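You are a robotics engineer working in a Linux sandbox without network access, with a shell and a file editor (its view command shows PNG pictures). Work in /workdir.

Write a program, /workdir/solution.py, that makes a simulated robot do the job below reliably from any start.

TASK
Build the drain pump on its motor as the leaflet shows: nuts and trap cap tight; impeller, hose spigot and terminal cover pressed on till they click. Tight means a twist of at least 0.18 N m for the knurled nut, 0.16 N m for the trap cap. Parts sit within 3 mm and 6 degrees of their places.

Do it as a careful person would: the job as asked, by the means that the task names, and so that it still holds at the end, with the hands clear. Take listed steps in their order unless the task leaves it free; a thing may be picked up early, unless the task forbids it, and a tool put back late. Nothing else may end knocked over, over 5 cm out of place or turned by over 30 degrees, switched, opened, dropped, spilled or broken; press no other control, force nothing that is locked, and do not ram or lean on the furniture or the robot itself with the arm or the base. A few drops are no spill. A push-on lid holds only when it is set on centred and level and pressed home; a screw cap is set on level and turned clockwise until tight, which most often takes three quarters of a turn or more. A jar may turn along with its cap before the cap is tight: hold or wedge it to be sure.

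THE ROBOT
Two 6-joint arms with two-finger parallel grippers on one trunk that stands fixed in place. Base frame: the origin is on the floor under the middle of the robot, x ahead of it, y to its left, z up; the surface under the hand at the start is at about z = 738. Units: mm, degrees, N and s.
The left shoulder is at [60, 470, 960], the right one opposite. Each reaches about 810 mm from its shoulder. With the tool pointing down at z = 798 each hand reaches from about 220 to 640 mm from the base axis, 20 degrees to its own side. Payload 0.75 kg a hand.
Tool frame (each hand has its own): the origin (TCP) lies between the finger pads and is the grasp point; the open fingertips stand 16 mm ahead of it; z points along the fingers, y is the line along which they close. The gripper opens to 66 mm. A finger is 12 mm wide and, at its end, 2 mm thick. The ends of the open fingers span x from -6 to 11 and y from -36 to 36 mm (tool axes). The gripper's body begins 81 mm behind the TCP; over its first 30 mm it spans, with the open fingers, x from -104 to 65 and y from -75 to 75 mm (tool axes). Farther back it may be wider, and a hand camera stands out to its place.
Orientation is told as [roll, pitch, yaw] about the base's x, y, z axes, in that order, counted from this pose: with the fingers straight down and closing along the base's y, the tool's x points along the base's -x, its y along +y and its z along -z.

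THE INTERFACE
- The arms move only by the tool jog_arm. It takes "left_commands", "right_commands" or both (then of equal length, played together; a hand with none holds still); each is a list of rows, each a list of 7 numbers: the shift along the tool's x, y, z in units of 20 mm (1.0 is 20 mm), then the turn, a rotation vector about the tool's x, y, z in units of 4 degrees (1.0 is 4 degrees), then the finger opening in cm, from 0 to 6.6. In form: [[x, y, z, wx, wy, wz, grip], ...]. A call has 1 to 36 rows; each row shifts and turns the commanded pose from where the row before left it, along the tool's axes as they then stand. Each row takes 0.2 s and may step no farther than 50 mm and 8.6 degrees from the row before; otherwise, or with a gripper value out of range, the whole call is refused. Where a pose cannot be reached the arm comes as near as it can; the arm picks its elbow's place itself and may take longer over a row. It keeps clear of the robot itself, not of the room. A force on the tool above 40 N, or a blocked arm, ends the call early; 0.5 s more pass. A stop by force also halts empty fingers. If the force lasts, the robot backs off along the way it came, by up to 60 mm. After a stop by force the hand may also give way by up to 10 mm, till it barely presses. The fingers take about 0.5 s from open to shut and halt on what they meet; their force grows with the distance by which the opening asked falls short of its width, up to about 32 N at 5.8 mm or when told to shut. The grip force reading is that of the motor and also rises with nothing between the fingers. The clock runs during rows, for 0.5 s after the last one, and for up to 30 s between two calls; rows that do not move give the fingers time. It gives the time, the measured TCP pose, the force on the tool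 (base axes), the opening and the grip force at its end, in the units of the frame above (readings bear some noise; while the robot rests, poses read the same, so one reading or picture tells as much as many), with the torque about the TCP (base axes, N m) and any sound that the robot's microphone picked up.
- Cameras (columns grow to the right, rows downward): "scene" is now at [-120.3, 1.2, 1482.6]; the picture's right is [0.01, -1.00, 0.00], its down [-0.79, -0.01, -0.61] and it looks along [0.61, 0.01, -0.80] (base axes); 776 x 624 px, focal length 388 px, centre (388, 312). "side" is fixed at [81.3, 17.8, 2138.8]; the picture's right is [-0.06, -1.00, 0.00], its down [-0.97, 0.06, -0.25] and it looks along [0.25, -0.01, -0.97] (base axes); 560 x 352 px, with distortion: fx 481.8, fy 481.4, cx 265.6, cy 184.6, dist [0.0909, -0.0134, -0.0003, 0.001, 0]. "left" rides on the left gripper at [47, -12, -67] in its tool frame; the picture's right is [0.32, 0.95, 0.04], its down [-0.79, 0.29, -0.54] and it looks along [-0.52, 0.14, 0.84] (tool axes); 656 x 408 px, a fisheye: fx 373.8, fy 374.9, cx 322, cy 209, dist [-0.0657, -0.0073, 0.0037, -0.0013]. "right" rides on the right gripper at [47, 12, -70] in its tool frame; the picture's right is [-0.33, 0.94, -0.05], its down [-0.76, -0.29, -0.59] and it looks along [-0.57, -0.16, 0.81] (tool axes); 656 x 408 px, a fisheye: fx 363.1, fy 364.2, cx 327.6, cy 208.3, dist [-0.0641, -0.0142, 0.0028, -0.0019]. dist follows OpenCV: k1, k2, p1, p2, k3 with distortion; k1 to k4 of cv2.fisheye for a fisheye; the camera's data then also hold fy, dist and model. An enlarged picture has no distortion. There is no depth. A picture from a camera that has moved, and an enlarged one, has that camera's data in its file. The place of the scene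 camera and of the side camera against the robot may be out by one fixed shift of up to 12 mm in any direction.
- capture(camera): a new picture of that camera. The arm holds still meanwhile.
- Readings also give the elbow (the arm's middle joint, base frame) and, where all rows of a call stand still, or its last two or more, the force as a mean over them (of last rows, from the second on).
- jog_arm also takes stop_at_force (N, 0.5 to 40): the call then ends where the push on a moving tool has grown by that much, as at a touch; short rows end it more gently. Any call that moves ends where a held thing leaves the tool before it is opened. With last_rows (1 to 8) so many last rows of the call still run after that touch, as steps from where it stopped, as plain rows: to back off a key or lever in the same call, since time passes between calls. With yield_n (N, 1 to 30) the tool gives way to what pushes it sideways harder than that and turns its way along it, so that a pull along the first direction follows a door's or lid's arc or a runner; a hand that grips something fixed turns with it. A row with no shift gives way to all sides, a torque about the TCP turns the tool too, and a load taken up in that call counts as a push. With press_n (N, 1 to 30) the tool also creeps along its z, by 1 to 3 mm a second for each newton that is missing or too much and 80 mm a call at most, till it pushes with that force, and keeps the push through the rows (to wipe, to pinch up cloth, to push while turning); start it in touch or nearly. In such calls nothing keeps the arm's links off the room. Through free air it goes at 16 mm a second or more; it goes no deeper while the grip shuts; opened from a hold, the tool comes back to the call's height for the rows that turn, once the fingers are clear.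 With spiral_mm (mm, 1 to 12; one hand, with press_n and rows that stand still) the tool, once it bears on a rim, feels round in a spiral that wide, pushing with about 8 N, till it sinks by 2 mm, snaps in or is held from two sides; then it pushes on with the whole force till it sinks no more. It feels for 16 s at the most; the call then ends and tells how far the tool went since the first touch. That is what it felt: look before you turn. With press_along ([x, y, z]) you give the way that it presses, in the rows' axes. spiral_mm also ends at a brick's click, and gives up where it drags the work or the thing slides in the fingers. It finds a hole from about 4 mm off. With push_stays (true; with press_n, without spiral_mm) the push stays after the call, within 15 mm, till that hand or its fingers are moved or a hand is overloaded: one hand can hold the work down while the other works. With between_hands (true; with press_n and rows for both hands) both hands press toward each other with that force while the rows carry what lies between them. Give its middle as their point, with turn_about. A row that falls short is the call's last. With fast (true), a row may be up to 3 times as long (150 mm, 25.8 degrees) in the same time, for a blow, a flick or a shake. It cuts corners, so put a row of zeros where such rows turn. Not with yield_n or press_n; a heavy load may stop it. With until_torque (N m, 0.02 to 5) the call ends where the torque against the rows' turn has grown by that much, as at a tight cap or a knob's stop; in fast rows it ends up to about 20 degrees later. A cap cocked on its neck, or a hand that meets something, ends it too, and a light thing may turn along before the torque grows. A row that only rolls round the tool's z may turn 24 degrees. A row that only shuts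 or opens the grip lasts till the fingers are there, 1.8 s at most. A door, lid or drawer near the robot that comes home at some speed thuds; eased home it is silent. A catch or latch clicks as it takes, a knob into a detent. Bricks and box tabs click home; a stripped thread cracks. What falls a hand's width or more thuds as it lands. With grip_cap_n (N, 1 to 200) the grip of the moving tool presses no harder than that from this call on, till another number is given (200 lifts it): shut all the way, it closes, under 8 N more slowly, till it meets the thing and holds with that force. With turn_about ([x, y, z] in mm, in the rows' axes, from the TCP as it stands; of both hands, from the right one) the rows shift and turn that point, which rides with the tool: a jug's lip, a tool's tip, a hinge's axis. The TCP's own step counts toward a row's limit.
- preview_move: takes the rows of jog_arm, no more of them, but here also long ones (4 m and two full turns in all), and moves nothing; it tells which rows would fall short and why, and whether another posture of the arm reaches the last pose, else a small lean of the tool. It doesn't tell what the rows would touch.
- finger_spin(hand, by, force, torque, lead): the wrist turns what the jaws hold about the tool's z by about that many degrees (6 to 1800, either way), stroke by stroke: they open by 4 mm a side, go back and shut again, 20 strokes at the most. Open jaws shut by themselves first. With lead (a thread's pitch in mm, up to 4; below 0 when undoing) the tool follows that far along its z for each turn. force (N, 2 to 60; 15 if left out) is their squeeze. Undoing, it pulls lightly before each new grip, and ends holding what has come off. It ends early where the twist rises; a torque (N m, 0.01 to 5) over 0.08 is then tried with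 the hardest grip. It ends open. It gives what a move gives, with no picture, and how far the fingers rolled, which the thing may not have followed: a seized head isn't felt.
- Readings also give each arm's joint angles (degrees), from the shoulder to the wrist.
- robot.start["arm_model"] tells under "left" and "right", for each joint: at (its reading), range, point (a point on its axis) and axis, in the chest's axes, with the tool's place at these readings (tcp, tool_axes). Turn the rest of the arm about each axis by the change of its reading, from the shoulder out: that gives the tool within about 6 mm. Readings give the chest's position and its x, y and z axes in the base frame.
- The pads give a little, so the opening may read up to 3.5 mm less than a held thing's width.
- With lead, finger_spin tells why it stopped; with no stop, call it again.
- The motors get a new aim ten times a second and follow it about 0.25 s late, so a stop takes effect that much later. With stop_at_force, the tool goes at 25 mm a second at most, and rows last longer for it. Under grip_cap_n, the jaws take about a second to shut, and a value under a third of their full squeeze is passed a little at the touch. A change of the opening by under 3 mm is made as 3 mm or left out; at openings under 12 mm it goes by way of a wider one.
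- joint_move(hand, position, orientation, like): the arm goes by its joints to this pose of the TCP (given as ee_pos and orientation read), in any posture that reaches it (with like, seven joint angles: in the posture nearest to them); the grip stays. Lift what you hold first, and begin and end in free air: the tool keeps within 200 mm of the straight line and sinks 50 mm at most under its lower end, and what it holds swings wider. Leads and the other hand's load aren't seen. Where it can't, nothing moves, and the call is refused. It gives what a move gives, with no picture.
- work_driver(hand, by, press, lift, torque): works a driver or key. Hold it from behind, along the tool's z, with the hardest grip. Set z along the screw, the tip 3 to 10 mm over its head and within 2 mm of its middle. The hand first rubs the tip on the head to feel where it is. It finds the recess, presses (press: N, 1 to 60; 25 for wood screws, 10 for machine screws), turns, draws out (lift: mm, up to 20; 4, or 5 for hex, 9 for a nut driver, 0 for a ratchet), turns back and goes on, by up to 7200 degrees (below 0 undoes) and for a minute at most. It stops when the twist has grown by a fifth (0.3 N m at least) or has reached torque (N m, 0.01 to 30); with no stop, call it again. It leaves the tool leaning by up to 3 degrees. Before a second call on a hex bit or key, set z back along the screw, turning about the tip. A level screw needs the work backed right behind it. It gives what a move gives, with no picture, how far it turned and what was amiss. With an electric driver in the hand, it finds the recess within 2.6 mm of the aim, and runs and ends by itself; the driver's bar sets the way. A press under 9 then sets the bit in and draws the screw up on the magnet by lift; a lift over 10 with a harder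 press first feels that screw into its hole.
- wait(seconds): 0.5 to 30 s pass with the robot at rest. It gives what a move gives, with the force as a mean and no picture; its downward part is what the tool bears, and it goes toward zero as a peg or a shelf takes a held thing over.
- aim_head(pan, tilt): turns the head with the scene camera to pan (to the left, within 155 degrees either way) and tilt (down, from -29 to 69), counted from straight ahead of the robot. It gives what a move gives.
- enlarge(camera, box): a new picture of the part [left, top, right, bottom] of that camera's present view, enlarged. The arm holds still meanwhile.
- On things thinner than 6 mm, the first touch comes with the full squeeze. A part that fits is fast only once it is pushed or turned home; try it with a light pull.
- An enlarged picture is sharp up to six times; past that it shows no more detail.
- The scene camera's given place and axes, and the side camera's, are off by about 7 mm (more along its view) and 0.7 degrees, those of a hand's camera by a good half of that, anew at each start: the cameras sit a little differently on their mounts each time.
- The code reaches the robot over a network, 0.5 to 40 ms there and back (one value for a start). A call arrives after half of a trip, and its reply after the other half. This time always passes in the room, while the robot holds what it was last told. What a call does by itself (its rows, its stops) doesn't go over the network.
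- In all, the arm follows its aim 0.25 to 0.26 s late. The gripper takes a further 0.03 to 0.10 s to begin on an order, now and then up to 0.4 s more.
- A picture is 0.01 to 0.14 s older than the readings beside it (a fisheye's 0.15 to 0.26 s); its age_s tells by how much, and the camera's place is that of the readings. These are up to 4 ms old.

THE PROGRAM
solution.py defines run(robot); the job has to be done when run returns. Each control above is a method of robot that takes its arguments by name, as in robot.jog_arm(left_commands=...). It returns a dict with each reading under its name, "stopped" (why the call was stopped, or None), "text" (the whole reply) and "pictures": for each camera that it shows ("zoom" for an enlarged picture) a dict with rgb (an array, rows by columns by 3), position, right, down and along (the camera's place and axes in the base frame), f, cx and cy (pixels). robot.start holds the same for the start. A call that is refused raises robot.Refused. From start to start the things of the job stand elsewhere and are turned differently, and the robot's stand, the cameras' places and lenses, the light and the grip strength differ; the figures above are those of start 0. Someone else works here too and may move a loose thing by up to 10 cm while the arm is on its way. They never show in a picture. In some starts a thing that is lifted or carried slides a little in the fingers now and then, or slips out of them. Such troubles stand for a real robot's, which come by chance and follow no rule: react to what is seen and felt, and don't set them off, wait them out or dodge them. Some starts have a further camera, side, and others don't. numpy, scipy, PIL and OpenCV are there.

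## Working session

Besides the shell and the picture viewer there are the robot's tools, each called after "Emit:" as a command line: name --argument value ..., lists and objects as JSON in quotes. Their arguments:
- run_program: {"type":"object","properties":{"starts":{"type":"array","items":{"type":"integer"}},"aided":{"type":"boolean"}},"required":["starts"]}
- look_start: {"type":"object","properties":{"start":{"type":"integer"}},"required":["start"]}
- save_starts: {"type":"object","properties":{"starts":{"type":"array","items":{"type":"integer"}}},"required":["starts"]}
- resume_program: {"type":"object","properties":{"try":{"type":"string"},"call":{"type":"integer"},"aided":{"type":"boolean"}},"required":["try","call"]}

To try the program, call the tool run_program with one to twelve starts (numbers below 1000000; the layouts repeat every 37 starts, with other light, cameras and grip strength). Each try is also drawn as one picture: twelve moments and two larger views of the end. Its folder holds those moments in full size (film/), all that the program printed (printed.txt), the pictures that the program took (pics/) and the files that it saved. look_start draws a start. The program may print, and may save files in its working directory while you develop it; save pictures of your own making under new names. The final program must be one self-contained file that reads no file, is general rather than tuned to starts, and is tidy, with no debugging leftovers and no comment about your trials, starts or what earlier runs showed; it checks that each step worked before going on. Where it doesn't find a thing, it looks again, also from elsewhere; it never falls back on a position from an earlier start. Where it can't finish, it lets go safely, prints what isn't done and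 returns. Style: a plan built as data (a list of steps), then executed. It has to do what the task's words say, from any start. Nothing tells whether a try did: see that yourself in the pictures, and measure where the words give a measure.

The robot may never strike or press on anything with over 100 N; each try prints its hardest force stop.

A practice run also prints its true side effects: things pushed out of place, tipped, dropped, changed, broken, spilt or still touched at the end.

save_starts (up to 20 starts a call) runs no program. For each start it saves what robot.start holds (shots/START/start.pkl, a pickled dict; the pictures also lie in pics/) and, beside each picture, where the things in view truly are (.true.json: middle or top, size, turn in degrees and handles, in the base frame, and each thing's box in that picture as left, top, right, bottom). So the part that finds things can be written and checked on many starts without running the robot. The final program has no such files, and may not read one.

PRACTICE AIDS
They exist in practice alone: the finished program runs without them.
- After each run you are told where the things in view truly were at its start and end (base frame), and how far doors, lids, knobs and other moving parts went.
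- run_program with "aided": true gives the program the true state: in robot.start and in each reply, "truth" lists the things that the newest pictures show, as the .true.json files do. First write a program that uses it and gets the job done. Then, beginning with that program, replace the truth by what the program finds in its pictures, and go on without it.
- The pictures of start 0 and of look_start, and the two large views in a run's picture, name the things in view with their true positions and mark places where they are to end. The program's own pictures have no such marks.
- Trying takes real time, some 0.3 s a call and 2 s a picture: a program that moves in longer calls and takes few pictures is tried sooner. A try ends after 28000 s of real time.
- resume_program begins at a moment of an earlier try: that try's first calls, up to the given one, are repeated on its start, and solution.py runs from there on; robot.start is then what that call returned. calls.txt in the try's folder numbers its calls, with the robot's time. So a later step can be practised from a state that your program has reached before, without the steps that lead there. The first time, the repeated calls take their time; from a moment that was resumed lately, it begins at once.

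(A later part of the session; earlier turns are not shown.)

```bash
cd /workdir && cat src/a_geom.py src/b_vision.py src/c_parts.py
```

```text
import contextlib
import functools
import itertools
import math
from collections import namedtuple

import cv2
import numpy as np
from scipy.spatial import cKDTree
from scipy.spatial.transform import Rotation

cv2.setNumThreads(1)
DEG = math.pi / 180
X, Y, Z = np.eye(3)


# ---------------------------------------------------------------- poses (4 x 4, mm)

def rot(vector):
    return cv2.Rodrigues(np.asarray(vector, float))[0]


def rotvec(matrix):
    return Rotation.from_matrix(matrix[:3, :3]).as_rotvec()


def pose(position=(0, 0, 0), rotation=None):
    result = np.eye(4)
    result[:3, 3] = position
    if rotation is not None:
        result[:3, :3] = rotation
    return result


def inv(t):
    return pose(-t[:3, :3].T @ t[:3, 3], t[:3, :3].T)


def apply(t, points):
    return np.asarray(points, float) @ t[:3, :3].T + t[:3, 3]


def unit(vector):
    return vector / (np.linalg.norm(vector, axis=-1, keepdims=True) + 1e-12)


def norm(vector):
    return float(np.linalg.norm(vector))


def wrap(angle, period=2 * math.pi):
    return (angle + period / 2) % period - period / 2


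def heading(vector):
    return math.atan2(vector[1], vector[0])


def tilt(t):
    """The angle in degrees between a pose's z and that of its frame."""
    return math.atan2(norm(t[:2, 2]), t[2, 2]) / DEG


def toward(angle):
    return np.array([math.cos(angle), math.sin(angle), 0.0])


def shifted(t, shift):
    return pose(t[:3, 3] + shift, t[:3, :3])


def turned(t, vector, about):
    """The pose after a turn (rotation vector, base axes) about a point."""
    r = rot(vector)
    return pose(about + r @ (t[:3, 3] - about), r @ t[:3, :3])


def twist(step):
    """Pose from three shifts and a rotation vector."""
    return pose(step[:3], rot(step[3:]))


def untwist(t):
    return np.r_[t[:3, 3], rotvec(t)]


def upright(position, yaw=0.0):
    return pose(position, rot(Z * yaw))


def turn_between(a, b):
    """Rotation vector of the least turn that takes direction a to direction b."""
    axis = np.cross(a, b)
    return unit(axis) * math.atan2(norm(axis), a @ b)


# ---------------------------------------------------------------- solid models

class Model:
    """Turned solids (x, y, outline as (radius, height) pairs, counter-clockwise) and boxes
    (x0, x1, y0, y1, z0, z1, yaw). Blockers are boxes that only hide, lines are bare edges."""

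    def __init__(self, lathes=(), boxes=(), blockers=(), lines=()):
        cones = [(x, y, *a, *b) for x, y, outline in lathes for a, b in zip(outline, outline[1:])]
        cones = np.array(cones, float).reshape(-1, 6)
        flat = np.abs(cones[:, 3] - cones[:, 5]) < 1e-2
        self.discs, self.cones = cones[flat], cones[~flat]
        self.circles = list(dict.fromkeys((x, y, r, z) for x, y, outline in lathes for r, z in outline if r > 0))
        self.boxes = [np.array(box, float) for box in (*boxes, *blockers)]
        self.lines = [(np.array(a, float), np.array(b, float)) for a, b in lines]
        for box in boxes:
            corners = np.array(list(itertools.product(box[0:2], box[2:4], box[4:6]))) @ rot(Z * box[6]).T
            self.lines += [(corners[i], corners[i | bit]) for i in range(8) for bit in (1, 2, 4) if not i & bit]
        cloud = [self.edges(np.array([0, 0, 1e4]), 5.0)[0]]
        for x, y, r0, z0, r1, z1 in self.cones:
            for share in np.linspace(0, 1, int(abs(z1 - z0) / 9) + 2)[1:-1]:
                ring = np.linspace(0, 2 * math.pi, int(r0) + 3, endpoint=False)
                cloud.append([(r0 + share * (r1 - r0)) * toward(a) + (x, y, z0 + share * (z1 - z0)) for a in ring])
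        self.cloud = np.vstack(cloud)
        self.height, self.radius = self.cloud[:, 2].max(), np.hypot(*self.cloud[:, :2].T).max()

    def edges(self, eye, step):
        """Points and directions along all creases and along the outlines seen from the eye."""
        points, tangents = [], []
        for x, y, r, z in self.circles:
            a = np.linspace(0, 2 * math.pi, max(10, int(6.28 * r / step + 0.37)), endpoint=False) + z
            points.append(np.c_[x + r * np.cos(a), y + r * np.sin(a), 0 * a + z])
            tangents.append(np.c_[-np.sin(a), np.cos(a), 0 * a])
        lines = list(self.lines)
        for x, y, r0, z0, r1, z1 in self.cones:
            cosine = (r0 + (r1 - r0) * (eye[2] - z0) / (z1 - z0)) / (math.hypot(eye[0] - x, eye[1] - y) + 1e-9)
            if abs(cosine) < 0.97 and abs(z1 - z0) > 2.5:
                for sign in (-1, 1):
                    out = toward(heading(eye - (x, y, 0)) + sign * math.acos(cosine))
                    lines.append(((r0 + 0.01) * out + (x, y, z0), (r1 + 0.01) * out + (x, y, z1)))
        for a, b in lines:
            count = int(norm(b - a) / step + 0.37)
            points.append(a + np.outer((np.arange(count) + 0.5) / max(count, 1), b - a))
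            tangents.append(np.tile(unit(b - a), (count, 1)))
        return np.vstack(points), np.vstack(tangents)

    def first_hit(self, eye, points):
        """Share of the way from the eye to each point at which the model is first met."""
        d = points - eye
        d[np.abs(d) < 1e-9] = 1e-9
        dx, dy, dz = d[:, :1], d[:, 1:2], d[:, 2:]
        best = np.full(len(d), np.inf)
        if len(self.discs):
            x, y, r0, z0, r1, _ = self.discs.T
            t = (z0 - eye[2]) / dz
            rr = (eye[0] - x + t * dx) ** 2 + (eye[1] - y + t * dy) ** 2
            best = np.where((t > 0) & ((rr - r0 ** 2) * (rr - r1 ** 2) <= 0), t, np.inf).min(1)
        if len(self.cones):
            x, y, r0, z0, r1, z1 = self.cones.T
            k = (r1 - r0) / (z1 - z0)
            ex, ey, er = eye[0] - x, eye[1] - y, r0 + k * (eye[2] - z0)
            a = dx ** 2 + dy ** 2 - (k * dz) ** 2 + 1e-12
            b = ex * dx + ey * dy - er * k * dz
            gap = b * b - a * (ex ** 2 + ey ** 2 - er ** 2)
            root = np.sqrt(np.abs(gap))
            for t in ((-b - root) / a, (-b + root) / a):
                z = eye[2] + t * dz
                best = np.minimum(best, np.where((gap > 0) & (t > 0) & ((z - z0) * (z - z1) <= 0), t, np.inf).min(1))
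        for box in self.boxes:
            r = rot(Z * box[6])
            way = d @ r + 1e-12
            low, high = (box[0:6:2] - eye @ r) / way, (box[1:6:2] - eye @ r) / way
            near, far = np.minimum(low, high).max(1), np.maximum(low, high).min(1)
            best = np.minimum(best, np.where((near < far) & (near > 0), near, np.inf))
        return best

    def hides(self, eye, points):
        return self.first_hit(eye, points) < 1 - 0.25 / np.linalg.norm(points - eye, axis=1)


# ---------------------------------------------------------------- pictures and edge fitting

Fit = namedtuple("Fit", "pose information support count")


class View:
    """An undistorted picture. All poses in here are in the camera's frame."""
    BINS = 8

    def __init__(self, picture):
        self.rgb = picture["rgb"]
        self.f, self.centre = float(picture["f"]), np.array([picture["cx"], picture["cy"]], float) - 0.5
        u, _, vt = np.linalg.svd(np.c_[picture["right"], picture["down"], picture["along"]])
        self.told = pose(picture["position"], u @ vt)
        self.size = np.array(self.rgb.shape[1::-1])
        self.free = np.ones(self.rgb.shape[:2], np.uint8)
        tone = cv2.GaussianBlur(self.rgb.astype(np.float32), (0, 0), 0.8)
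        self.tone = np.sqrt((tone + 6) / (np.percentile(tone[::8, ::8], 90) + 30))
        self._distances = None

    def project(self, points):
        return self.f * points[..., :2] / np.maximum(points[..., 2:], 1.0) + self.centre

    def ray(self, pixels):
        flat = (np.asarray(pixels, float) - self.centre) / self.f
        return np.concatenate([flat, np.ones_like(flat[..., :1])], -1)

    def shows(self, points):
        uv = self.project(points)
        inside = (points[:, 2] > 5) & (uv > 3).all(1) & (uv < self.size - 4).all(1)
        uv = np.clip(uv, 0, self.size - 1).astype(int)
        return inside & (self.free[uv[:, 1], uv[:, 0]] > 0)

    def distances(self):
        """For each edge direction, the distance in pixels to the nearest clear edge, at half size."""
        if self._distances is None:
            half = cv2.resize(self.tone, None, fx=0.5, fy=0.5, interpolation=cv2.INTER_AREA)
            gx, gy = cv2.Sobel(half, -1, 1, 0), cv2.Sobel(half, -1, 0, 1)
            best = (gx ** 2 + gy ** 2).argmax(2)[..., None]
            gx, gy = (np.take_along_axis(g, best, 2)[..., 0] for g in (gx, gy))
            edge = cv2.Canny((gx * 1000).astype(np.int16), (gy * 1000).astype(np.int16), 170, 330, L2gradient=True) > 0
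            angle = np.arctan2(gy, gx) / math.pi * self.BINS
            self._distances = 2 * np.stack([
                cv2.distanceTransform(np.uint8(~(edge & (np.abs(wrap(angle - k, self.BINS)) < 0.95))), cv2.DIST_L2, 3)
                for k in range(self.BINS)]).clip(0, 500)
        return self._distances

    def samples(self, model, where, others, spacing):
        """Visible edge points of the model: pixels, normals and the pixels' change with a twist."""
        eye = inv(where)[:3, 3]
        points, tangents = model.edges(eye, spacing * norm(eye) / self.f)
        for test in [lambda p: ~self.shows(apply(where, p)), lambda p: model.hides(eye, p)] + [
                lambda p, m=m, t=inv(t): m.hides(t[:3, 3], apply(t @ where, p)) for m, t in others]:
            keep = ~test(points)
            points, tangents = points[keep], tangents[keep]
        seen = apply(where, points)
        uv = self.project(seen)
        along = unit(self.project(seen + 0.01 * tangents @ where[:3, :3].T) - uv)
        moves = [np.tile(axis, (len(points), 1)) for axis in (X, Y, Z)] + [np.cross(axis, points) for axis in (X, Y, Z)]
        moves = np.stack(moves, 1) @ where[:3, :3].T
        change = (self.project(seen[:, None] + 1e-4 * moves) - uv[:, None]) * 1e4
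        return uv, np.c_[-along[:, 1], along[:, 0]], change

    def edges_across(self, uv, normals, reach, count=4):
        """The strongest edges along each normal: their offsets and weights."""
        steps = np.arange(-reach - 2, reach + 3, dtype=np.float32)
        along = np.c_[normals[:, 1], -normals[:, 0]]
        strips = [cv2.remap(self.tone, ((uv + k * along)[:, None] + steps[None, :, None] * normals[:, None]).astype(np.float32),
                            None, cv2.INTER_LINEAR, borderMode=cv2.BORDER_REPLICATE) for k in (-2.5, -1, 1, 2.5)]
        mean = sum(strips) / 4
        slope = np.linalg.norm(mean[:, 2:] - mean[:, :-2], axis=2)
        slant = np.linalg.norm(strips[2] - strips[1], axis=2)[:, 2:-2]
        left, mid, right = slope[:, :-2], slope[:, 1:-1], slope[:, 2:]
        strength = np.where((mid > left) & (mid >= right) & (slant < 0.5 * mid + 0.01) & (mid > 0.03), mid, 0)
        offsets = steps[2:-2] + np.clip(0.5 * (left - right) / (left - 2 * mid + right - 1e-9), -0.5, 0.5)
        top = np.argsort(-strength, 1)[:, :count]
        strength = np.take_along_axis(strength, top, 1)
        return np.take_along_axis(offsets, top, 1), strength ** 2 / (strength ** 2 + 0.12 ** 2)

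    def search(self, model, where, spread, others=(), tries=2500):
        """Likely poses round `where`; the columns of spread are twists of one standard deviation."""
        uv, normals, change = self.samples(model, where, others, 7)
        if len(uv) < 12:
            return where
        random = np.random.default_rng(0)
        some = random.permutation(len(uv))[:220]
        uv, normals = uv[some], normals[some]
        change = np.einsum("nkc,kj->jnc", change[some], spread).reshape(spread.shape[1], -1)
        bins = np.round(np.arctan2(normals[:, 1], normals[:, 0]) / math.pi * self.BINS).astype(int) % self.BINS
        maps = self.distances()
        axes, gains, _ = np.linalg.svd(change / math.sqrt(len(uv)), full_matrices=False)
        crowd = random.normal(size=(tries, len(gains))) * 1.2
        crowd[0] = 0
        width = max(gains[0] * 0.3, 3.0)
        while True:
            at = ((uv.ravel() + crowd @ change) * 0.5 + 0.25).astype(np.int32)
            gap = maps[bins, at[:, 1::2].clip(0, maps.shape[1] - 1), at[:, 0::2].clip(0, maps.shape[2] - 1)]
            score = (1 / (1 + (gap / np.float32(width)) ** 2)).mean(1) - 0.002 * (crowd ** 2).sum(1)
            best = crowd[np.argsort(-score)[:30]]
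            if width < 2.5:
                return where @ twist(spread @ best[0])
            jitter = random.normal(size=(30, 25, len(gains))) * np.minimum(0.45 * width / (gains + 1e-9), 0.6)
            jitter[:, 0] = 0
            crowd = (best[:, None] + jitter @ axes.T).reshape(-1, len(gains))
            width *= 0.72

    def refine(self, model, where, spread, others=(), start=None, widths=(4.0, 2.0, 1.1)):
        """Least-squares fit of the model's edges to the picture's, with `where` and spread as the prior."""
        state = np.zeros(spread.shape[1])
        if start is not None:
            state = np.linalg.lstsq(spread, untwist(inv(where) @ start), rcond=None)[0]
        for width in widths:
            uv, normals, change = self.samples(model, where @ twist(spread @ state), others, 3 + 1.5 * width)
            if len(uv) < 12:
                return Fit(where, np.zeros((6, 6)), 0.0, 0)
            offsets, strength = self.edges_across(uv, normals, int(3 * width + 1))
            full = np.einsum("nkc,nc->nk", change, normals)
            slope, step = full @ spread, np.zeros(len(state))
            trust = min(1.0, 60 / len(uv)) / (0.6 * width) ** 2
            for _ in range(6):
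                miss = offsets - (slope @ step)[:, None]
                near = strength * np.exp(-0.5 * (miss / width) ** 2)
                weights = near / (near.sum(1, keepdims=True) + 0.25)
                weight = trust * weights.sum(1)
                step += np.linalg.solve(slope.T @ (slope * weight[:, None]) + np.eye(len(state)),
                                        trust * slope.T @ (weights * miss).sum(1) - state - step)
            state += step
        support = float(((np.abs(miss) < 1.6) * np.sqrt(strength)).max(1).mean())
        return Fit(where @ twist(spread @ state), full.T @ (full * weight[:, None]), support, len(uv))

    def find(self, model, where, spread, others=()):
        """The better of the fits that begin at the expected pose and at the searched one."""
        starts = [None, self.search(model, where, spread, others)]
        return max((self.refine(model, where, spread, others, start) for start in starts), key=lambda fit: fit.support)


def spread_about(frame, shifts, turns):
    """Twists of a model that is uncertain by shifts (mm) along and turns (degrees) about the axes
    of `frame`, a pose in the model's own frame."""
    axes, origin = frame[:3, :3].T, frame[:3, 3]
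    columns = [np.r_[axis * size, 0, 0, 0] for axis, size in zip(axes, np.broadcast_to(shifts, 3)) if size]
    columns += [np.r_[np.cross(origin, axis), axis] * size * DEG for axis, size in zip(axes, np.broadcast_to(turns, 3)) if size]
    return np.array(columns).T


# ---------------------------------------------------------------- the pump, at its nominal size

STUDS = [tuple(60 * toward(angle * DEG)[:2]) for angle in (90, -35, 215)]
AXIS, OUTLET, TERMINALS = (0, 0), tuple(62 * toward(28 * DEG)[:2]), (0, -72.2)


def turned_part(*outline):
    return Model([(0, 0, outline)])


@functools.lru_cache(maxsize=None)
def squeezed_seal(dent, inner=7.3, outer=16.2, height=15):
    """The shaft seal when it is pressed in from both sides along y, so that it bulges along x."""
    def radius(round_radius, angle):
        return round_radius + dent * (0.45 * math.cos(angle) ** 2 - math.sin(angle) ** 2)

    angles = np.linspace(0, 2 * math.pi, 25)
    rims = [[radius(r, a) * toward(a) + z * Z for a in angles] for r in (inner, outer) for z in (0.4, height - 0.4)]
    return Model(blockers=[(radius(inner, a) + 0.5, radius(outer, a) - 0.7, -outer / 8, outer / 8, 0.4, height - 0.4, a) for a in angles[1:]],
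                 lines=[pair for rim in rims for pair in zip(rim, rim[1:])])


MOTOR = Model(
    [(0, 0, [(24, 6), (24, 46.6), (37, 46.6), (37, 54), (23.9, 54), (23.9, 56.8), (17.4, 56.8), (17, 45), (11, 45), (11, 12)])]
    + [(x, y, [(6.9, 6), (6.9, 90.3), (3, 90.3), (3, 114), (2.2, 115), (0, 115)]) for x, y in STUDS],
    [(-75, 75, -105, 80, 5.5, 6, 0), (-24.2, 24.2, -90, -56, 42, 45.7, 0), (-14.2, 14.2, -79.3, -65, 45.7, 51.4, 0),
     (-44, 44, -90.4, -88.6, 6, 44.2, 0), (-44, 44, -45.3, -43.5, 6, 44.2, 0),
     (4, 10, -72.5, -71.9, 51.4, 60.8, 0), (-10, -4, -72.5, -71.9, 51.4, 60.8, 0)]
    + [(30, 68.5, -8.5, 8.5, 47, 53.7, heading(stud)) for stud in STUDS],
    [(-40, 40, -88, -46, 7, 42, 0), (-31, 31, -44, 12, 14, 35, 0), (-28, 28, -95, -90, 14, 35, 0)])
HOUSING = Model(
    [(0, 0, [(29.5, 0), (37, 0), (37, 46), (35, 48), (28, 48), (28, 64), (24, 64), (24, 75), (23, 76), (20.4, 76),
             (18.9, 74.5), (18.9, 42.4), (11.6, 42.4), (11.6, 40), (29.5, 40), (29.5, 0)]),
     (*OUTLET, [(0, 16), (16.6, 16), (16.6, 38), (13, 38), (13, 52.5), (12, 53.6), (10.6, 53.6), (9.4, 52.4), (9.4, 34), (0, 34)])]
    + [(x, y, [(3.7, 36), (10.6, 36), (10.6, 48), (3.7, 48), (3.7, 36)]) for x, y in STUDS],
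    [(33, 54, -4.9, 4.9, 36.4, 47.6, heading(stud)) for stud in STUDS],
    [(33, 50, -8, 8, 18, 36, heading(OUTLET))])
ROTOR = turned_part((0, 0), (8, 0), (9.9, 2), (9.9, 32.3), (9.2, 33), (6.5, 33), (6.5, 53.9), (5.3, 55.1), (3, 55.1),
                    (3, 63.3), (2.2, 64.2), (0, 64.2))
SEAL = turned_part((6.9, 0), (15.4, 0), (16.4, 1), (16.4, 14), (15.4, 15), (8.15, 15), (6.9, 13.75), (6.9, 0))
IMPELLER = Model([(0, 0, [(0, 0), (8, 0), (8, 20.5), (6.5, 22), (0, 22)])],
                 [(7, 22, -1.45, 1.45, 0.1, 11.8, yaw * DEG) for yaw in (45, 135, 225, 315)])
GASKET = turned_part((25, 0), (28.2, 0), (28.95, 0.8), (28.95, 7.4), (28.35, 8), (25.75, 8), (25, 7.2), (25, 0))
RUBBER = (GASKET, SEAL)
NUT = turned_part((3.25, 0), (7, 0), (7, 5.2), (12.4, 5.2), (12.4, 14.95), (11.35, 16), (3.25, 16), (3.25, 0))
VALVE = turned_part((0, 0), (8, 0), (8.95, 1), (8.95, 20), (8.95, 22.5), (6, 26), (0, 26))
SPIGOT = turned_part((14.5, 0), (16.5, 0), (16.5, 29), (14.4, 31), (11.1, 31), (11.1, 51), (10, 52), (7.8, 52), (7.8, 27),
                     (13.4, 27), (13.4, 1.2), (14.5, 0))
STRAINER = turned_part((0, 0), (16.5, 0), (18.55, 1.6), (18.55, 39.4), (17.95, 40), (15.45, 40), (15.45, 3), (0, 3))
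CAP = turned_part((0, 26), (24.5, 26), (24.5, 0), (27.95, 0), (27.95, 27.9), (26.95, 29), (0, 29))
COVER = Model([], [(-17.9, 17.9, -10.9, 10.9, 0.1, 17, 0), (-17.7, 17.7, -10.7, 10.7, 12, 19.8, 0), (-14.7, 14.7, -7.7, 7.7, 0.1, 3, 0)],
              lines=[((x, y, 0), (x, y, 17)) for x in (-15, 15) for y in (-10.9, 10.9)])
BLOCK = Model([(0, 0, [(11, 20.02), (11, -0.02)])], [(-30, 30, -30, 30, 0, 20, 0)])

WOOD, BLACK, PALE, BLUE, GREEN, RED, YELLOW, UNSEEN = range(8)
# A grip is across the part's axis, which crosses the pads `ahead` of the tool's z. Rubber is held by a `dent`
# of so many mm. A cant of 90 degrees takes the part by its ends. A ring is taken by its wall, `aside` of its axis.
Grip = namedtuple("Grip", "height width ahead dent cant aside", defaults=(3.0, 0, 0, 0))
# paint: a colour, then (colour, normal, offset) for what lies beyond a plane;
# postures: (tilt, spin) in degrees in which it can lie, the usual one first;
# period: the turn in degrees after which it fits again, 0 for any turn;
# pinch: the grip to fit the part with; waist: the grip to carry it with; squeeze in N
Kind = namedtuple("Kind", "name model paint postures period pinch waist squeeze", defaults=(None, None, 200))
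UP, SIDE, OVER = (0, 0), (90, 0), (180, 0)
KINDS = {kind.name: kind for kind in [
    Kind("motor", MOTOR, [BLACK, (RED, -Y, 46), (PALE, -Z, -6.1)], [UP], 360),
    Kind("housing", HOUSING, [PALE], [UP], 360, Grip(75.3, 48), Grip(75.3, 48), 30),
    Kind("magnet rotor", ROTOR, [BLACK, (PALE, Z, 33.1)], [UP, SIDE], 0, Grip(50, 13), Grip(28, 20), 15),
    Kind("shaft seal", SEAL, [BLUE], [UP, SIDE], 0, Grip(13, 33, 3, 3.8), Grip(11, 33, 3, 3.8), 10),
    Kind("impeller", IMPELLER, [PALE], [UP, SIDE, (135, 0)], 90, Grip(19.5, 16), Grip(20, 16), 30),
    Kind("gasket ring", GASKET, [RED], [UP], 0, Grip(7, 4, 3, 1.8, 8, 27), Grip(7, 4, 3, 1.8, 0, 27)),
    Kind("knurled nut", NUT, [BLACK], [UP, SIDE, OVER], 0, Grip(12.5, 25, 0), Grip(12.5, 25), 30),
    Kind("check valve", VALVE, [RED, (BLACK, Z, 20)], [UP, SIDE, OVER], 0, Grip(22, 18), Grip(16, 18), 12),
    Kind("hose spigot", SPIGOT, [PALE], [SIDE, UP, OVER], 0, Grip(40, 22), Grip(21, 33), 30),
    Kind("coin strainer", STRAINER, [GREEN], [UP, SIDE, OVER], 0, Grip(36, 37), Grip(28, 37), 12),
    Kind("trap cap", CAP, [BLACK], [UP, SIDE, OVER], 0, Grip(16, 56, 0), Grip(16, 56), 25),
    Kind("terminal cover", COVER, [YELLOW], [UP, SIDE, (90, 90), OVER], 180, Grip(14, 22), Grip(12, 22), 25),
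    Kind("rotor block", BLOCK, [WOOD], [UP, SIDE], 90),
]}


# ---------------------------------------------------------------- the hand, in the tool's frame

# rail, hand camera, body with the spare camera mount, wrist: (x0, x1, half width, z0, z1)
HAND_BOXES = [(-30, 24, 77, -110, -79), (20, 64, 26, -92, -67), (-118, 24, 29, -150, -98), (-42, 42, 42, -240, -150)]
HAND_CORNERS = np.array([(x, y, z1) for x0, x1, half, _, z1 in HAND_BOXES for x in (x0, x1) for y in (-half, half)])
PINCH = 10.0 * Z


def finger_edges(width):
    """The edges of both fingers that stand out in a hand camera's picture, in the tool's frame."""
    edges = [((-1.27, -0.07, 16), (-15.71, 3.96, -24)), ((8.61, 3.52, 14), (14.25, 15.76, -14)), ((8.21, -0.07, 16), (-1.27, -0.07, 16))]
    return Model(lines=[[(x, side * (width / 2 + y), z) for x, y, z in edge] for edge in edges for side in (-1, 1)])


def hand_room(points, opening):
    """How near a hand comes to any of these points of its tool frame; negative where it meets them."""
    x, y, z = points[:, 0], np.abs(points[:, 1]), points[:, 2]
    back = np.clip(16 - z, 0, 75)
    solids = [(x - 8.5 - 0.25 * back, -1.5 - 0.4 * back - x, y - opening / 2 - np.minimum(2.5 + 0.44 * back, 30), z - 16, -81 - z)]
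    solids += [(x0 - x, x - x1, y - half, z0 - z, z - z1) for x0, x1, half, z0, z1 in HAND_BOXES]
    room = 200.0
    for gaps in solids:
        gaps = np.array(gaps)
        room = (np.linalg.norm(np.maximum(gaps, 0), axis=0) + np.minimum(gaps.max(0), 0)).min(initial=room)
    return room
```

```bash
cd /workdir && cat src/d_kin.py src/e_est.py devtail.py build.py st.sh gl.sh gi.sh lg.sh
```

```text
# ---------------------------------------------------------------- arm kinematics

UPPER_ARM, FOREARM, HAND_LENGTH = (59.55, 300.0), 300.0, 199.8
TOOL_AXES = np.array([[0.0, 0, 1], [0, 1, 0], [-1, 0, 0]])
FINGERS_DOWN = np.diag([-1.0, 1, -1])
JOINT_LOW = np.array([-170, -98, 14, -170, -100, -172]) * DEG
JOINT_HIGH = np.array([170, 69.5, 173, 170, 122, 172]) * DEG
JOINT_MARGIN = np.array([8, 2, 8, 8, 8, 6]) * DEG


def forward(q, shoulder, longer=(0, 0, 0)):
    r = rot(Z * q[0]) @ rot(Y * q[1])
    elbow = shoulder + r @ (UPPER_ARM[0], 0, UPPER_ARM[1] + longer[0])
    r = r @ rot(Y * (q[2] - 90 * DEG))
    wrist = elbow + r[:, 0] * (FOREARM + longer[1])
    r = r @ rot(X * q[3]) @ rot(Y * q[4]) @ rot(X * q[5])
    return pose(wrist + r[:, 0] * (HAND_LENGTH + longer[2]), r @ TOOL_AXES)


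def inverse(tool, shoulder):
    """Joint angles with the elbow up and the wrist unflipped, or None out of reach."""
    x, y, z = tool[:3, 3] - HAND_LENGTH * tool[:3, 2] - shoulder
    upper, span = math.hypot(*UPPER_ARM), math.sqrt(x * x + y * y + z * z)
    if not 60 < span < upper + FOREARM:
        return None
    bend, kink = math.acos((span ** 2 - upper ** 2 - FOREARM ** 2) / (2 * upper * FOREARM)), math.atan2(*UPPER_ARM)
    lean = math.atan2(math.hypot(x, y), z) - math.atan2(FOREARM * math.sin(bend), upper + FOREARM * math.cos(bend))
    q = [math.atan2(y, x), lean - kink, bend + kink]
    r = (rot(Z * q[0]) @ rot(Y * (q[1] + q[2] - 90 * DEG))).T @ tool[:3, :3] @ TOOL_AXES.T
    return np.array(q + [math.atan2(r[1, 0], -r[2, 0]), math.acos(np.clip(r[0, 0], -1, 1)), math.atan2(r[0, 1], r[0, 2])])


def jacobian(q, shoulder):
    """Shift (mm) and turn of the tool, in base axes, for a turn of each joint."""
    here = forward(q, shoulder)
    moved = [forward(q + step, shoulder) for step in 1e-5 * np.eye(6)]
    return 1e5 * np.array([np.r_[t[:3, 3] - here[:3, 3], rotvec(t[:3, :3] @ here[:3, :3].T)] for t in moved]).T


# ---------------------------------------------------------------- what is known, and how well

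class Belief:
    """One Kalman filter over the errors of arms and cameras and the places of the things."""

    def __init__(self):
        self.state, self.covariance, self.slots = np.zeros(0), np.zeros((0, 0)), {}

    def __getitem__(self, key):
        return self.state[self.slots[key]]

    def reset(self, key, value, deviation):
        if key not in self.slots:
            self.slots[key] = len(self.state) + np.arange(len(deviation))
            self.state = np.r_[self.state, np.zeros(len(deviation))]
            self.covariance = np.pad(self.covariance, (0, len(deviation)))
        at = self.slots[key]
        self.state[at] = value
        self.covariance[at] = self.covariance[:, at] = 0
        self.loosen(key, deviation)

    def deviation(self, key):
        return np.sqrt(self.covariance.diagonal()[self.slots[key]])

    def loosen(self, key, deviation):
        self.covariance[self.slots[key], self.slots[key]] += np.square(deviation)

    def fade(self, key, share, deviation):
        at = self.slots[key]
        self.state[at] *= share
        self.covariance[at] *= share
        self.covariance[:, at] *= share
        self.loosen(key, np.multiply(deviation, math.sqrt(1 - share ** 2)))

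    def _slope(self, predict, keys):
        back, slope = inv(predict()), np.zeros((6, len(self.state)))
        for i in np.concatenate([self.slots[key] for key in keys]):
            self.state[i] += 1e-5
            slope[:, i] = untwist(back @ predict()) * 1e5
            self.state[i] -= 1e-5
        return slope

    def spread(self, predict, keys):
        """Twists of one standard deviation of a predicted pose."""
        slope = self._slope(predict, keys)
        sizes, axes = np.linalg.eigh(slope @ self.covariance @ slope.T)
        return axes * np.sqrt(np.maximum(sizes, 1e-12))

    def update(self, predict, keys, fit, size, blur=0.16):
        """Takes in the fitted pose of a model of this size that is true to `blur` mm, unless it contradicts the belief."""
        sizes, axes = np.linalg.eigh(fit.information)
        whiten, before = (axes * np.sqrt(np.maximum(sizes, 0))).T, self.state.copy()
        errors = blur * whiten @ np.c_[np.diag([0.5, 0.5, 1.0, *[0.7 / size] * 3]), np.r_[inv(fit.pose)[:3, 3] / size, 0, 0, 0]]
        noise = np.eye(6) + errors @ errors.T
        for _ in range(4):
            slope = whiten @ self._slope(predict, keys)
            miss = whiten @ untwist(inv(predict()) @ fit.pose) + slope @ (self.state - before)
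            weight = np.linalg.inv(slope @ self.covariance @ slope.T + noise)
            gain = self.covariance @ slope.T @ weight
            step = before + gain @ miss - self.state
            self.state += step
            if norm(slope @ step) < 30:
                break
        if miss @ weight @ miss > 45:
            self.state = before
            return False
        keep = np.eye(len(before)) - gain @ slope
        self.covariance = keep @ self.covariance @ keep.T + gain @ noise @ gain.T
        return True
import pickle,time,io,os,sys,types,traceback
np.set_printoptions(precision=2,suppress=True,linewidth=200)
DEV=types.SimpleNamespace(n=0,t=0,pic=0,file=None,truth=None,job=None,heads=set())
def log(*a):
    if DEV.file is None: DEV.file=open('log.txt','w')
    print('%d %.0f'%(DEV.n,DEV.t),*[round(float(x),2) if isinstance(x,(float,np.floating)) else x for x in a],file=DEV.file,flush=True)
def show(view,thing,fit,others,seen,before):
    if not hasattr(view,'im'):
        DEV.pic+=1; view.no=DEV.pic; view.im=(255*(view.rgb[:,:,::-1]/255.)**.65).astype(np.uint8).copy()
        cv2.drawContours(view.im,cv2.findContours(1-view.free,cv2.RETR_LIST,cv2.CHAIN_APPROX_SIMPLE)[0],-1,(160,80,0),1)
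    for p in view.samples(thing.model,fit.pose,others,9)[0]: cv2.circle(view.im,(int(p[0]*16),int(p[1]*16)),14,(0,255,0) if seen else (0,0,255),-1,cv2.LINE_AA,4)
    os.makedirs('v',exist_ok=True); cv2.imwrite('v/%03d.jpg'%view.no,view.im)
    log('  see',view.no,thing.kind.name,'ok' if seen else 'NO',fit.support,fit.count,(untwist(inv(before)@fit.pose)*[1,1,1,57.3,57.3,57.3]).round(1),'range',100*(norm(apply(fit.pose,Z*thing.kind.model.height/2))/norm(apply(before,Z*thing.kind.model.height/2))-1),type(thing.parent).__name__,round(norm(before[:3,3])))
class Spy:
    def __init__(s,r): s.r=r; s.start=r.start; s.Refused=r.Refused
    def __getattr__(s,k):
        def f(**kw):
            o=getattr(s.r,k)(**kw); DEV.n+=1; DEV.t=o.get('t',DEV.t); DEV.truth=o.get('truth') or DEV.truth
            odd={k:v for k,v in o.items() if v and not k.startswith(('left','right','chest','head')) and k not in('t','text','pictures','truth')}
            if odd: log('   !',k,odd)
            head=o.get('text','').split('t: ')[0].strip() if k in('jog_arm','joint_move') else ''
            if head and head not in DEV.heads: DEV.heads.add(head); log('   !!',head[:300])
            return o
        return f
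SHARED={**{('kind',k):v for k,v in KINDS.items()},**{('model',k):v.model for k,v in KINDS.items()}}
def checkpoint(job,name):
    class P(pickle.Pickler):
        def persistent_id(s,o):
            if isinstance(o,Spy): return 'robot'
            if isinstance(o,type) and globals().get(o.__name__) is o: return ('class',o.__name__)
            if isinstance(o,(Kind,Model)): return next(k for k,v in SHARED.items() if v is o)
    os.makedirs('cp',exist_ok=True)
    with open('cp/%s.pkl'%name,'wb') as f: P(f).dump((DEV.n,DEV.pic,job))
    log('CHECKPOINT',name,'call',DEV.n)
def restore(robot,path):
    class U(pickle.Unpickler):
        def persistent_load(s,k): return robot if k=='robot' else globals()[k[1]] if k[0]=='class' else SHARED[k]
    DEV.n,DEV.pic,job=U(open(path,'rb')).load()
    return job
NAMES={'pump motor':'motor','pump housing':'housing'}
def get_truth(job):
    T=job.robot.capture(camera='scene').get('truth') or []
    for t in T: t['name']=NAMES.get(t['name'],t['name'])
    return T
def truth_report(job,step):
    T=DEV.truth or []
    m=[t for t in T if t['name'].endswith('motor')]
    if not m: return
    m=m[0]; s=m['size'][1]/185; M=upright([*m['centre'][:2],m['foot_top_z'][0]],m['yaw']*DEG)@pose([0,12.5*s,0])
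    for t in T:
        c=apply(inv(M),t['centre'])/s-(*step.site,step.seat+KINDS[step.part].model.height/2)-np.array([5.8,12.8,0])*(step.part=='housing')
        if NAMES.get(t['name'],t['name'])==step.part and norm(c[:2])<50: log('  TRUTH',step.part,c.round(1),'tilt',t.get('tilt'),'yaw',t.get('yaw'),'motor',m['centre'][:2],m['yaw'])
def truth_moves(job):
    if not DEV.truth: return
    for t in get_truth(job):
        e=[th.middle()-t['centre'] for th in job.bench.things if th.kind.name==t['name'] and th.parent]
        if t['name'] in KINDS and min(map(norm,e),default=99)>(22 if t['name'] in('motor','housing') else 10): log('  MOVED',t['name'],t['centre'],'tilt',t.get('tilt'),'by',min(map(norm,e),default=None))
def spied(f):
    return lambda robot: f(Spy(robot))
def resumed(path,first,last=13):
    def g(robot):
        job=restore(Spy(robot),path.replace('startK','start'+os.getcwd().split('start')[-1]))
        if first=='p': job.attempt(job.arrange)
        for i in range(0 if first=='p' else first,last):
            checkpoint(job,i); job.attempt(job.fit,PLAN[i])
        checkpoint(job,last); job.stand_down()
    return g
def guarded(f):
    def g(robot):
        try: f(robot)
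        except Exception as e: log(traceback.format_exc(limit=-4)); print('EXC',repr(e)[:150])
    return g
import sys,glob,os,re
names=sys.argv[1]
code=''.join(open(f).read() for f in sorted(glob.glob('/workdir/src/*.py')) if names in('all','final') or os.path.basename(f)[0] in names)
if names=='final': code=''.join(l for l in code.splitlines(True) if not l.rstrip().endswith('# dev'))
for f in sys.argv[2:]: code+='\n\n'+(open(f).read() if f.endswith('.py') else f+'\n')
open('/workdir/solution.py','w').write(code); compile(code,'solution.py','exec')
import ast,builtins
tree=ast.parse(code); bound=set(dir(builtins))
for n in ast.walk(tree):
    if isinstance(n,ast.Name) and not isinstance(n.ctx,ast.Load): bound.add(n.id)
    elif isinstance(n,(ast.FunctionDef,ast.ClassDef,ast.ExceptHandler)): bound.add(n.name)
    elif isinstance(n,ast.arg): bound.add(n.arg)
    elif isinstance(n,ast.alias): bound.add(n.asname or n.name)
bad={n.id for n in ast.walk(tree) if isinstance(n,ast.Name)}-bound
if bad: print('UNDEFINED',bad)
exec(compile(code,'solution.py','exec'),{'__name__':'solution'}); print('import ok',len(code.splitlines()),'lines')
#!/bin/bash
# st.sh run step [lines] [exclude]
awk -v a="CHECKPOINT $2 " -v b="CHECKPOINT $(( $2 + 1 )) " '$0~a{f=1} $0~b{f=0} f' runs/$1/log.txt | grep -v -E "${4:-see .* ok|  at |settle|hop }" | tr -s ' ' | sed 's/^\([0-9]*\) [0-9]* /\1 /; s/ range.*//; s/\(\.[0-9]\)[0-9]\([] ]\)/\1\2/g' | cut -c1-130 | head -${3:-40}
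r=$1; shift
for s in $*; do echo "== $s"; awk '/CHECKPOINT 3/{f=1} /CHECKPOINT 4/{f=0} f' runs/${r}_start$s/log.txt | grep -v -E "(see [0-9]+|found) (motor|magnet|shaft|housing|knurled|check|coin|trap|hose|terminal|rotor|impeller)|CHECKPOINT|hop |  at |!" | cut -d' ' -f3- | tr -s ' '| sed -e 's/gasket ring//; s/ ([78].*//; s/\] range.*//; s/ok \([0-9.]*\) .*/\1/; s/\(\.[0-9]\)[0-9]\([] ]\)/\1\2/g; s/tilt None.*//; s/\(settle[^]]*\]\).*/\1/'| cut -c1-70 | head -${N:-40} | tr '\n' ';' | sed 's/;take/\ntake/g' | tr -s ' '; echo; done
r=$1; shift
for s in $*; do echo "== $s"; awk '/CHECKPOINT 3/{f=1} /CHECKPOINT 4/{f=0} f' runs/${r}_start$s/log.txt | grep -E "take|width|held|lowered|support|seated|TRUTH|TROUBLE|MOVED|mend|see [0-9]+ gasket" | grep -v '!' | cut -d' ' -f3- | tr -s ' '| sed -e 's/gasket ring//; s/ ([78].*//; s/\(ok\|NO\) \([0-9.]*\) .*/\2/; s/\(\.[0-9]\)[0-9]\([] ]\)/\1\2/g; s/tilt None.*//; s/\(held[^]]*\]\).*/\1/; s/ see /#/; s/was stopped.*left the tool.*/DROP/; s/held//'| cut -c1-60 | head -${N:-60} | tr '\n' ';' | sed 's/;take/\ntake/g' | tr -s ' ' | grep -E "lowered|TROUBLE"; done
#!/bin/bash
# lg.sh run [from-call] [exclude regex]
awk -v n=${2:-0} '($1+0>=n || $1 !~ /^[0-9]+$/)' runs/$1/log.txt | grep -v -E "${3:-see .* ok|held|CHECKPOINT o}" | cut -c1-200 | tr -s ' '
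```

```bash
cd /workdir && for r in runs/0{50,56,60}_start*; do echo "$r: $(grep -E 'MOVED|is not where' $r/log.txt | head -3 | cut -c1-100 | tr -s ' ' | tr '\n' ';')"; done; cat runs/060_start3/printed.txt | head -20; grep -n -E "take|hop|CHECK|TROUBLE|found hose" runs/060_start3/log.txt | head -30 | cut -c1-140
```

```text
runs/050_start0: 
runs/050_start1: 283 456 TROUBLE the housing is not where it was;284 456 MOVED housing [492.0, 118.0, 780.0] tilt 0 by 100.77;
runs/050_start2: 
runs/050_start3: 195 306 MOVED gasket ring [542.0, 294.0, 737.0] tilt None by 369.01;234 362 MOVED gasket ring [520.0, 278.0, 737.0] tilt None by 340.24;280 430 TROUBLE the gasket ring is not where it was;
runs/050_start4: 
runs/050_start5: 235 371 MOVED gasket ring [455.0, 189.0, 743.0] tilt None by 125.2;275 431 MOVED gasket ring [481.0, 180.0, 743.0] tilt None by 134.33;317 494 MOVED gasket ring [492.0, 169.0, 743.0] tilt None by 135.24;
runs/050_start6: 
runs/056_start10: 
runs/056_start11: 267 425 TROUBLE the gasket ring is not where it was;268 425 MOVED gasket ring [389.0, 139.0, 807.0] tilt None by 11.62;291 453 TROUBLE the gasket ring is not where it was;
runs/056_start13: 853 1197 TROUBLE the coin strainer is not where it was;854 1197 MOVED coin strainer [294.0, -408.0, 752.0] tilt 0 by 94.22;
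runs/056_start4: 208 352 TROUBLE the impeller is not where it was;209 352 MOVED impeller [238.0, -498.0, 744.0] tilt 0 by 90.08;
runs/056_start7: 842 1212 TROUBLE the coin strainer is not where it was;843 1212 MOVED coin strainer [302.0, -119.0, 759.0] tilt 0 by 84.22;
runs/056_start8: 261 394 MOVED gasket ring [327.0, 35.0, 753.0] tilt None by 11.21;
runs/056_start9: 332 537 MOVED housing [433.0, 178.0, 771.0] tilt 0 by 152.14;539 832 TROUBLE the knurled nut is not where it was;540 832 MOVED knurled nut [616.0, -201.0, 743.0] tilt 0 by 62.16;
runs/060_start12: 
runs/060_start14: 308 488 MOVED gasket ring [390.0, -104.0, 827.0] tilt None by 20.4;
runs/060_start15: 425 644 MOVED gasket ring [275.0, 442.0, 1053.0] tilt None by 415.02;425 644 MOVED rotor block [416.0, 253.0, 769.0] tilt 90 by None;503 751 MOVED gasket ring [378.0, 260.0, 761.0] tilt None by 129.69;
runs/060_start16: 74 119 TROUBLE the trap cap is not where it was;75 119 MOVED trap cap [493.0, -100.0, 754.0] tilt 0 by 88.73;345 510 MOVED gasket ring [531.0, 182.0, 747.0] tilt None by 16.12;
runs/060_start17: 
runs/060_start3: 148 237 MOVED hose spigot [484.0, -482.0, 750.0] tilt 90 by 99.97;942 1325 MOVED coin strainer [550.0, -416.0, 755.0] tilt 0 by 29.16;
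runs/060_start5: 368 589 MOVED magnet rotor [351.0, -70.0, 809.0] tilt 95 by 40.97;368 589 MOVED shaft seal [354.0, -56.0, 808.0] tilt None by 51.71;368 589 MOVED gasket ring [322.0, -92.0, 811.0] tilt None by 22.6;
Trouble: the right arm was stopped in row 6 (right hand): the force on the tool passed its limit at 45 N (the readings are from after the stop); the commanded pose is now the measured one.
Trouble: the gasket ring has caught on the impeller.
Trouble: the right arm was stopped in row 7 (right hand): the held thing left the tool; the commanded pose is now the measured one.
The pump is built.
17:11 6 found hose spigot 1.65 [ 391.55 -435.82  757.39] 90.0
44:54 88 CHECKPOINT p call 54
45:54 88 take motor right 0 330 (69, 13.8, 3.0, 0, 0, 0)
68:76 119 CHECKPOINT 0 call 76
69:76 119 take magnet rotor right 0 30 (50, 13, 3.0, 0, 0, 0)
91:105 166 CHECKPOINT 1 call 105
92:105 166 take shaft seal right 0 315 (13, 33, 3, 3.8, 0, 0)
114:134 213 CHECKPOINT 2 call 134
115:134 213 hop impeller [ 629.49 -282.98  747.06] [ 474.   -492.    735.16] [0. 0. 1.] (15, 345, Grip(height=20, width=16, ahead=3.0, dent=
116:134 213 take impeller right 15 345 (20, 16, 3.0, 0, 0, 0)
125:147 237 TROUBLE the right arm was stopped in row 6 (right hand): the force on the tool passed its limit at 45 N (the readings are from a
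151:165 257 found hose spigot 1.47 [ 492.44 -479.91  752.5 ] 90.0
158:170 265 hop impeller [ 626.93 -283.56  746.84] [ 414.   -408.    735.02] [0. 0. 1.] (-40, 225, Grip(height=20, width=16, ahead=3.0, dent
159:170 265 take impeller right -40 225 (20, 16, 3.0, 0, 0, 0)
183:187 292 take impeller right 0 330 (19.5, 16, 3.0, 0, 0, 0)
234:218 334 CHECKPOINT 3 call 218
235:218 334 hop gasket ring [546.51 298.77 739.24] [282.    36.   734.99] [0. 0. 1.] (0, 270, Grip(height=7, width=4, ahead=3, dent=1.8, can
236:218 334 take gasket ring left 0 0 (7, 4, 3, 1.8, 0, 27)
270:243 376 take gasket ring right 0 120 (7, 4, 3, 1.8, 0, 27)
319:275 422 TROUBLE the gasket ring has caught on the impeller
348:299 454 take gasket ring right 0 165 (7, 4, 3, 1.8, 0, 27)
419:348 521 CHECKPOINT 4 call 348
420:348 521 take housing left 50 345 (75.3, 48, 3.0, 0, 0, 0)
472:383 584 CHECKPOINT 5 call 383
473:383 584 take knurled nut right 0 0 (12.5, 25, 0, 0, 0, 0)
699:528 762 CHECKPOINT 6 call 528
700:528 762 hop knurled nut [293.56 254.95 743.13] [282.    36.   734.35] [0. 0. 1.] (0, 0, Grip(height=12.5, width=25, ahead=3.0, dent=0, c
701:528 762 take knurled nut left 0 330 (12.5, 25, 3.0, 0, 0, 0)
726:546 790 take knurled nut right 0 0 (12.5, 25, 0, 0, 0, 0)
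969:703 986 CHECKPOINT 7 call 703
```

```bash
cd /workdir && N=70 ./gl.sh 060 15 | cut -c1-900; for r in runs/0{56,60}_start*; do grep -h -A14 "take gasket" $r/log.txt | grep "width" | awk '$5<5 {printf "%s ", $4}'; done
```

```text
== 15
take left 0 330; see 45 0.73; settle 1 [-0.3 0.6 -1.0]; settle 0 [ 0.3 -0.0 0.2]; down [-0.9 0.5 0.1]; width 2.8 4.0 3.1; see 46 NO 0.2 875 [ 2.8 -4.1 5.3 -11.9 2.2 -0.1; see 46 0.51; held [ 1.1 -30.5 12.4 ] [ -1.1 8.9 -56.5]; see 47 0.56; held [ 1.1 -30.2 11.9] [ 2.5 7.9 -56.6]; settle 1 [-0.0 0.4 0.7]; see 48 0.56; held [ 1.1 -29.9 11.4] [ 2.2 7.8 -56.7]; settle 1 [ 0.2 -0.3 -1.0]; lowered [-1.6 -0.1 11.7] 0.0; see 49 0.38; held [ 1.0 -29.7 9.8] [ 0.0 8.2 -56.7 ]; settle 1 [ 0.1 -0.1 0.2]; support 0.53; see 50 NO 0.2 554 [ 5.9 6.2 2.1 -11.4 -5.1 -0.1; see 50 0.63; seated True [-7.5 1.7 16.2] 32.97; see 51 0.65; seated True [-7.6 1.6 16.3] 33.17; TRUTH [-9.5 2.5 15. ] 
take left 0 315; see 52 0.6; settle 1 [ 0.2 0.0 -1.3]; settle 3 [ 0.0 -0.2 -0.0]; width 2.5 4.0 2.6; see 53 0.63; held [ 1.5 -24.9 19.7] [ 1.3 -4.7 -57.0]; settle 2 [0.1 1.0 0.8]
take left 0 0; see 54 0.69; settle 1 [ 0.6 -0.3 -0.1]; settle 0 [0.1 0.3 0.4]; down [ 0.0 0.3 -0.4]; width 0.6 4.0 28.7; see 55 0.64; held [ 3.1 -25.4 19.3] [ 0.8 -3.1 -57.2 ]; see 56 0.63; held [ 3.0 -25.4 19.5] [ 0.7 -3.4 -57.1]; settle 1 [-0.3 0.7 -0.8]; see 57 0.64; held [ 2.9 -25.4 19.6] [ 0.7 -3.6 -57.1]; settle 4 [-0.1 0.4 -0.6]; lowered [-0.5 0.1 5.7] 0.44; see 58 0.68; held [ 3.0 -25.3 19.8] [ 0.1 -3.5 -57.1]; settle 8 [-0.6 0.1 0.4]; support 0.68; see 59 NO 0.1 524 [-0.2 -2.3 -2.6 -4.7 7.7 0. ; see 59 NO 0.2 851 [-12.5 5. -9.5 -2.3 -3.3 0. ; seated False [-0. -0.0 35. ] 0.08; see 60 NO 0.1 626 [-10.4 3.9 -10.4 3.8 11.6 -0. ; see 60 NO 0.2 499 [-2.4 -5.6 -4.9 -2.3 17.9 -0.2; seated False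 [-0. -0.0 7. ] 0.08;TROUBLE the does not show on its seat; MOVED [275.0, 442.0, 1053.0] ; MOVED rotor block [416.0, 253.0, 769.0] tilt 90 by None; see 70 NO 0.2 394 [ 5.3 -0.4 -10.3 5.3 -12.9 -0
2.0 3.4 1.9 2.2 2.1 2.6 2.5 2.2 2.5 2.6 2.4 2.2 2.4 2.2 2.2 2.2 2.3 2.5 2.8 2.5 2.8 2.5 0.6 2.5 2.2 2.5 2.5 2.2 2.2 3.1 2.2 2.4 2.1 2.4 1.8 3.1 2.4 3.5 3.5 2.4 2.4 2.1 2.1 3.8 2.1 
```

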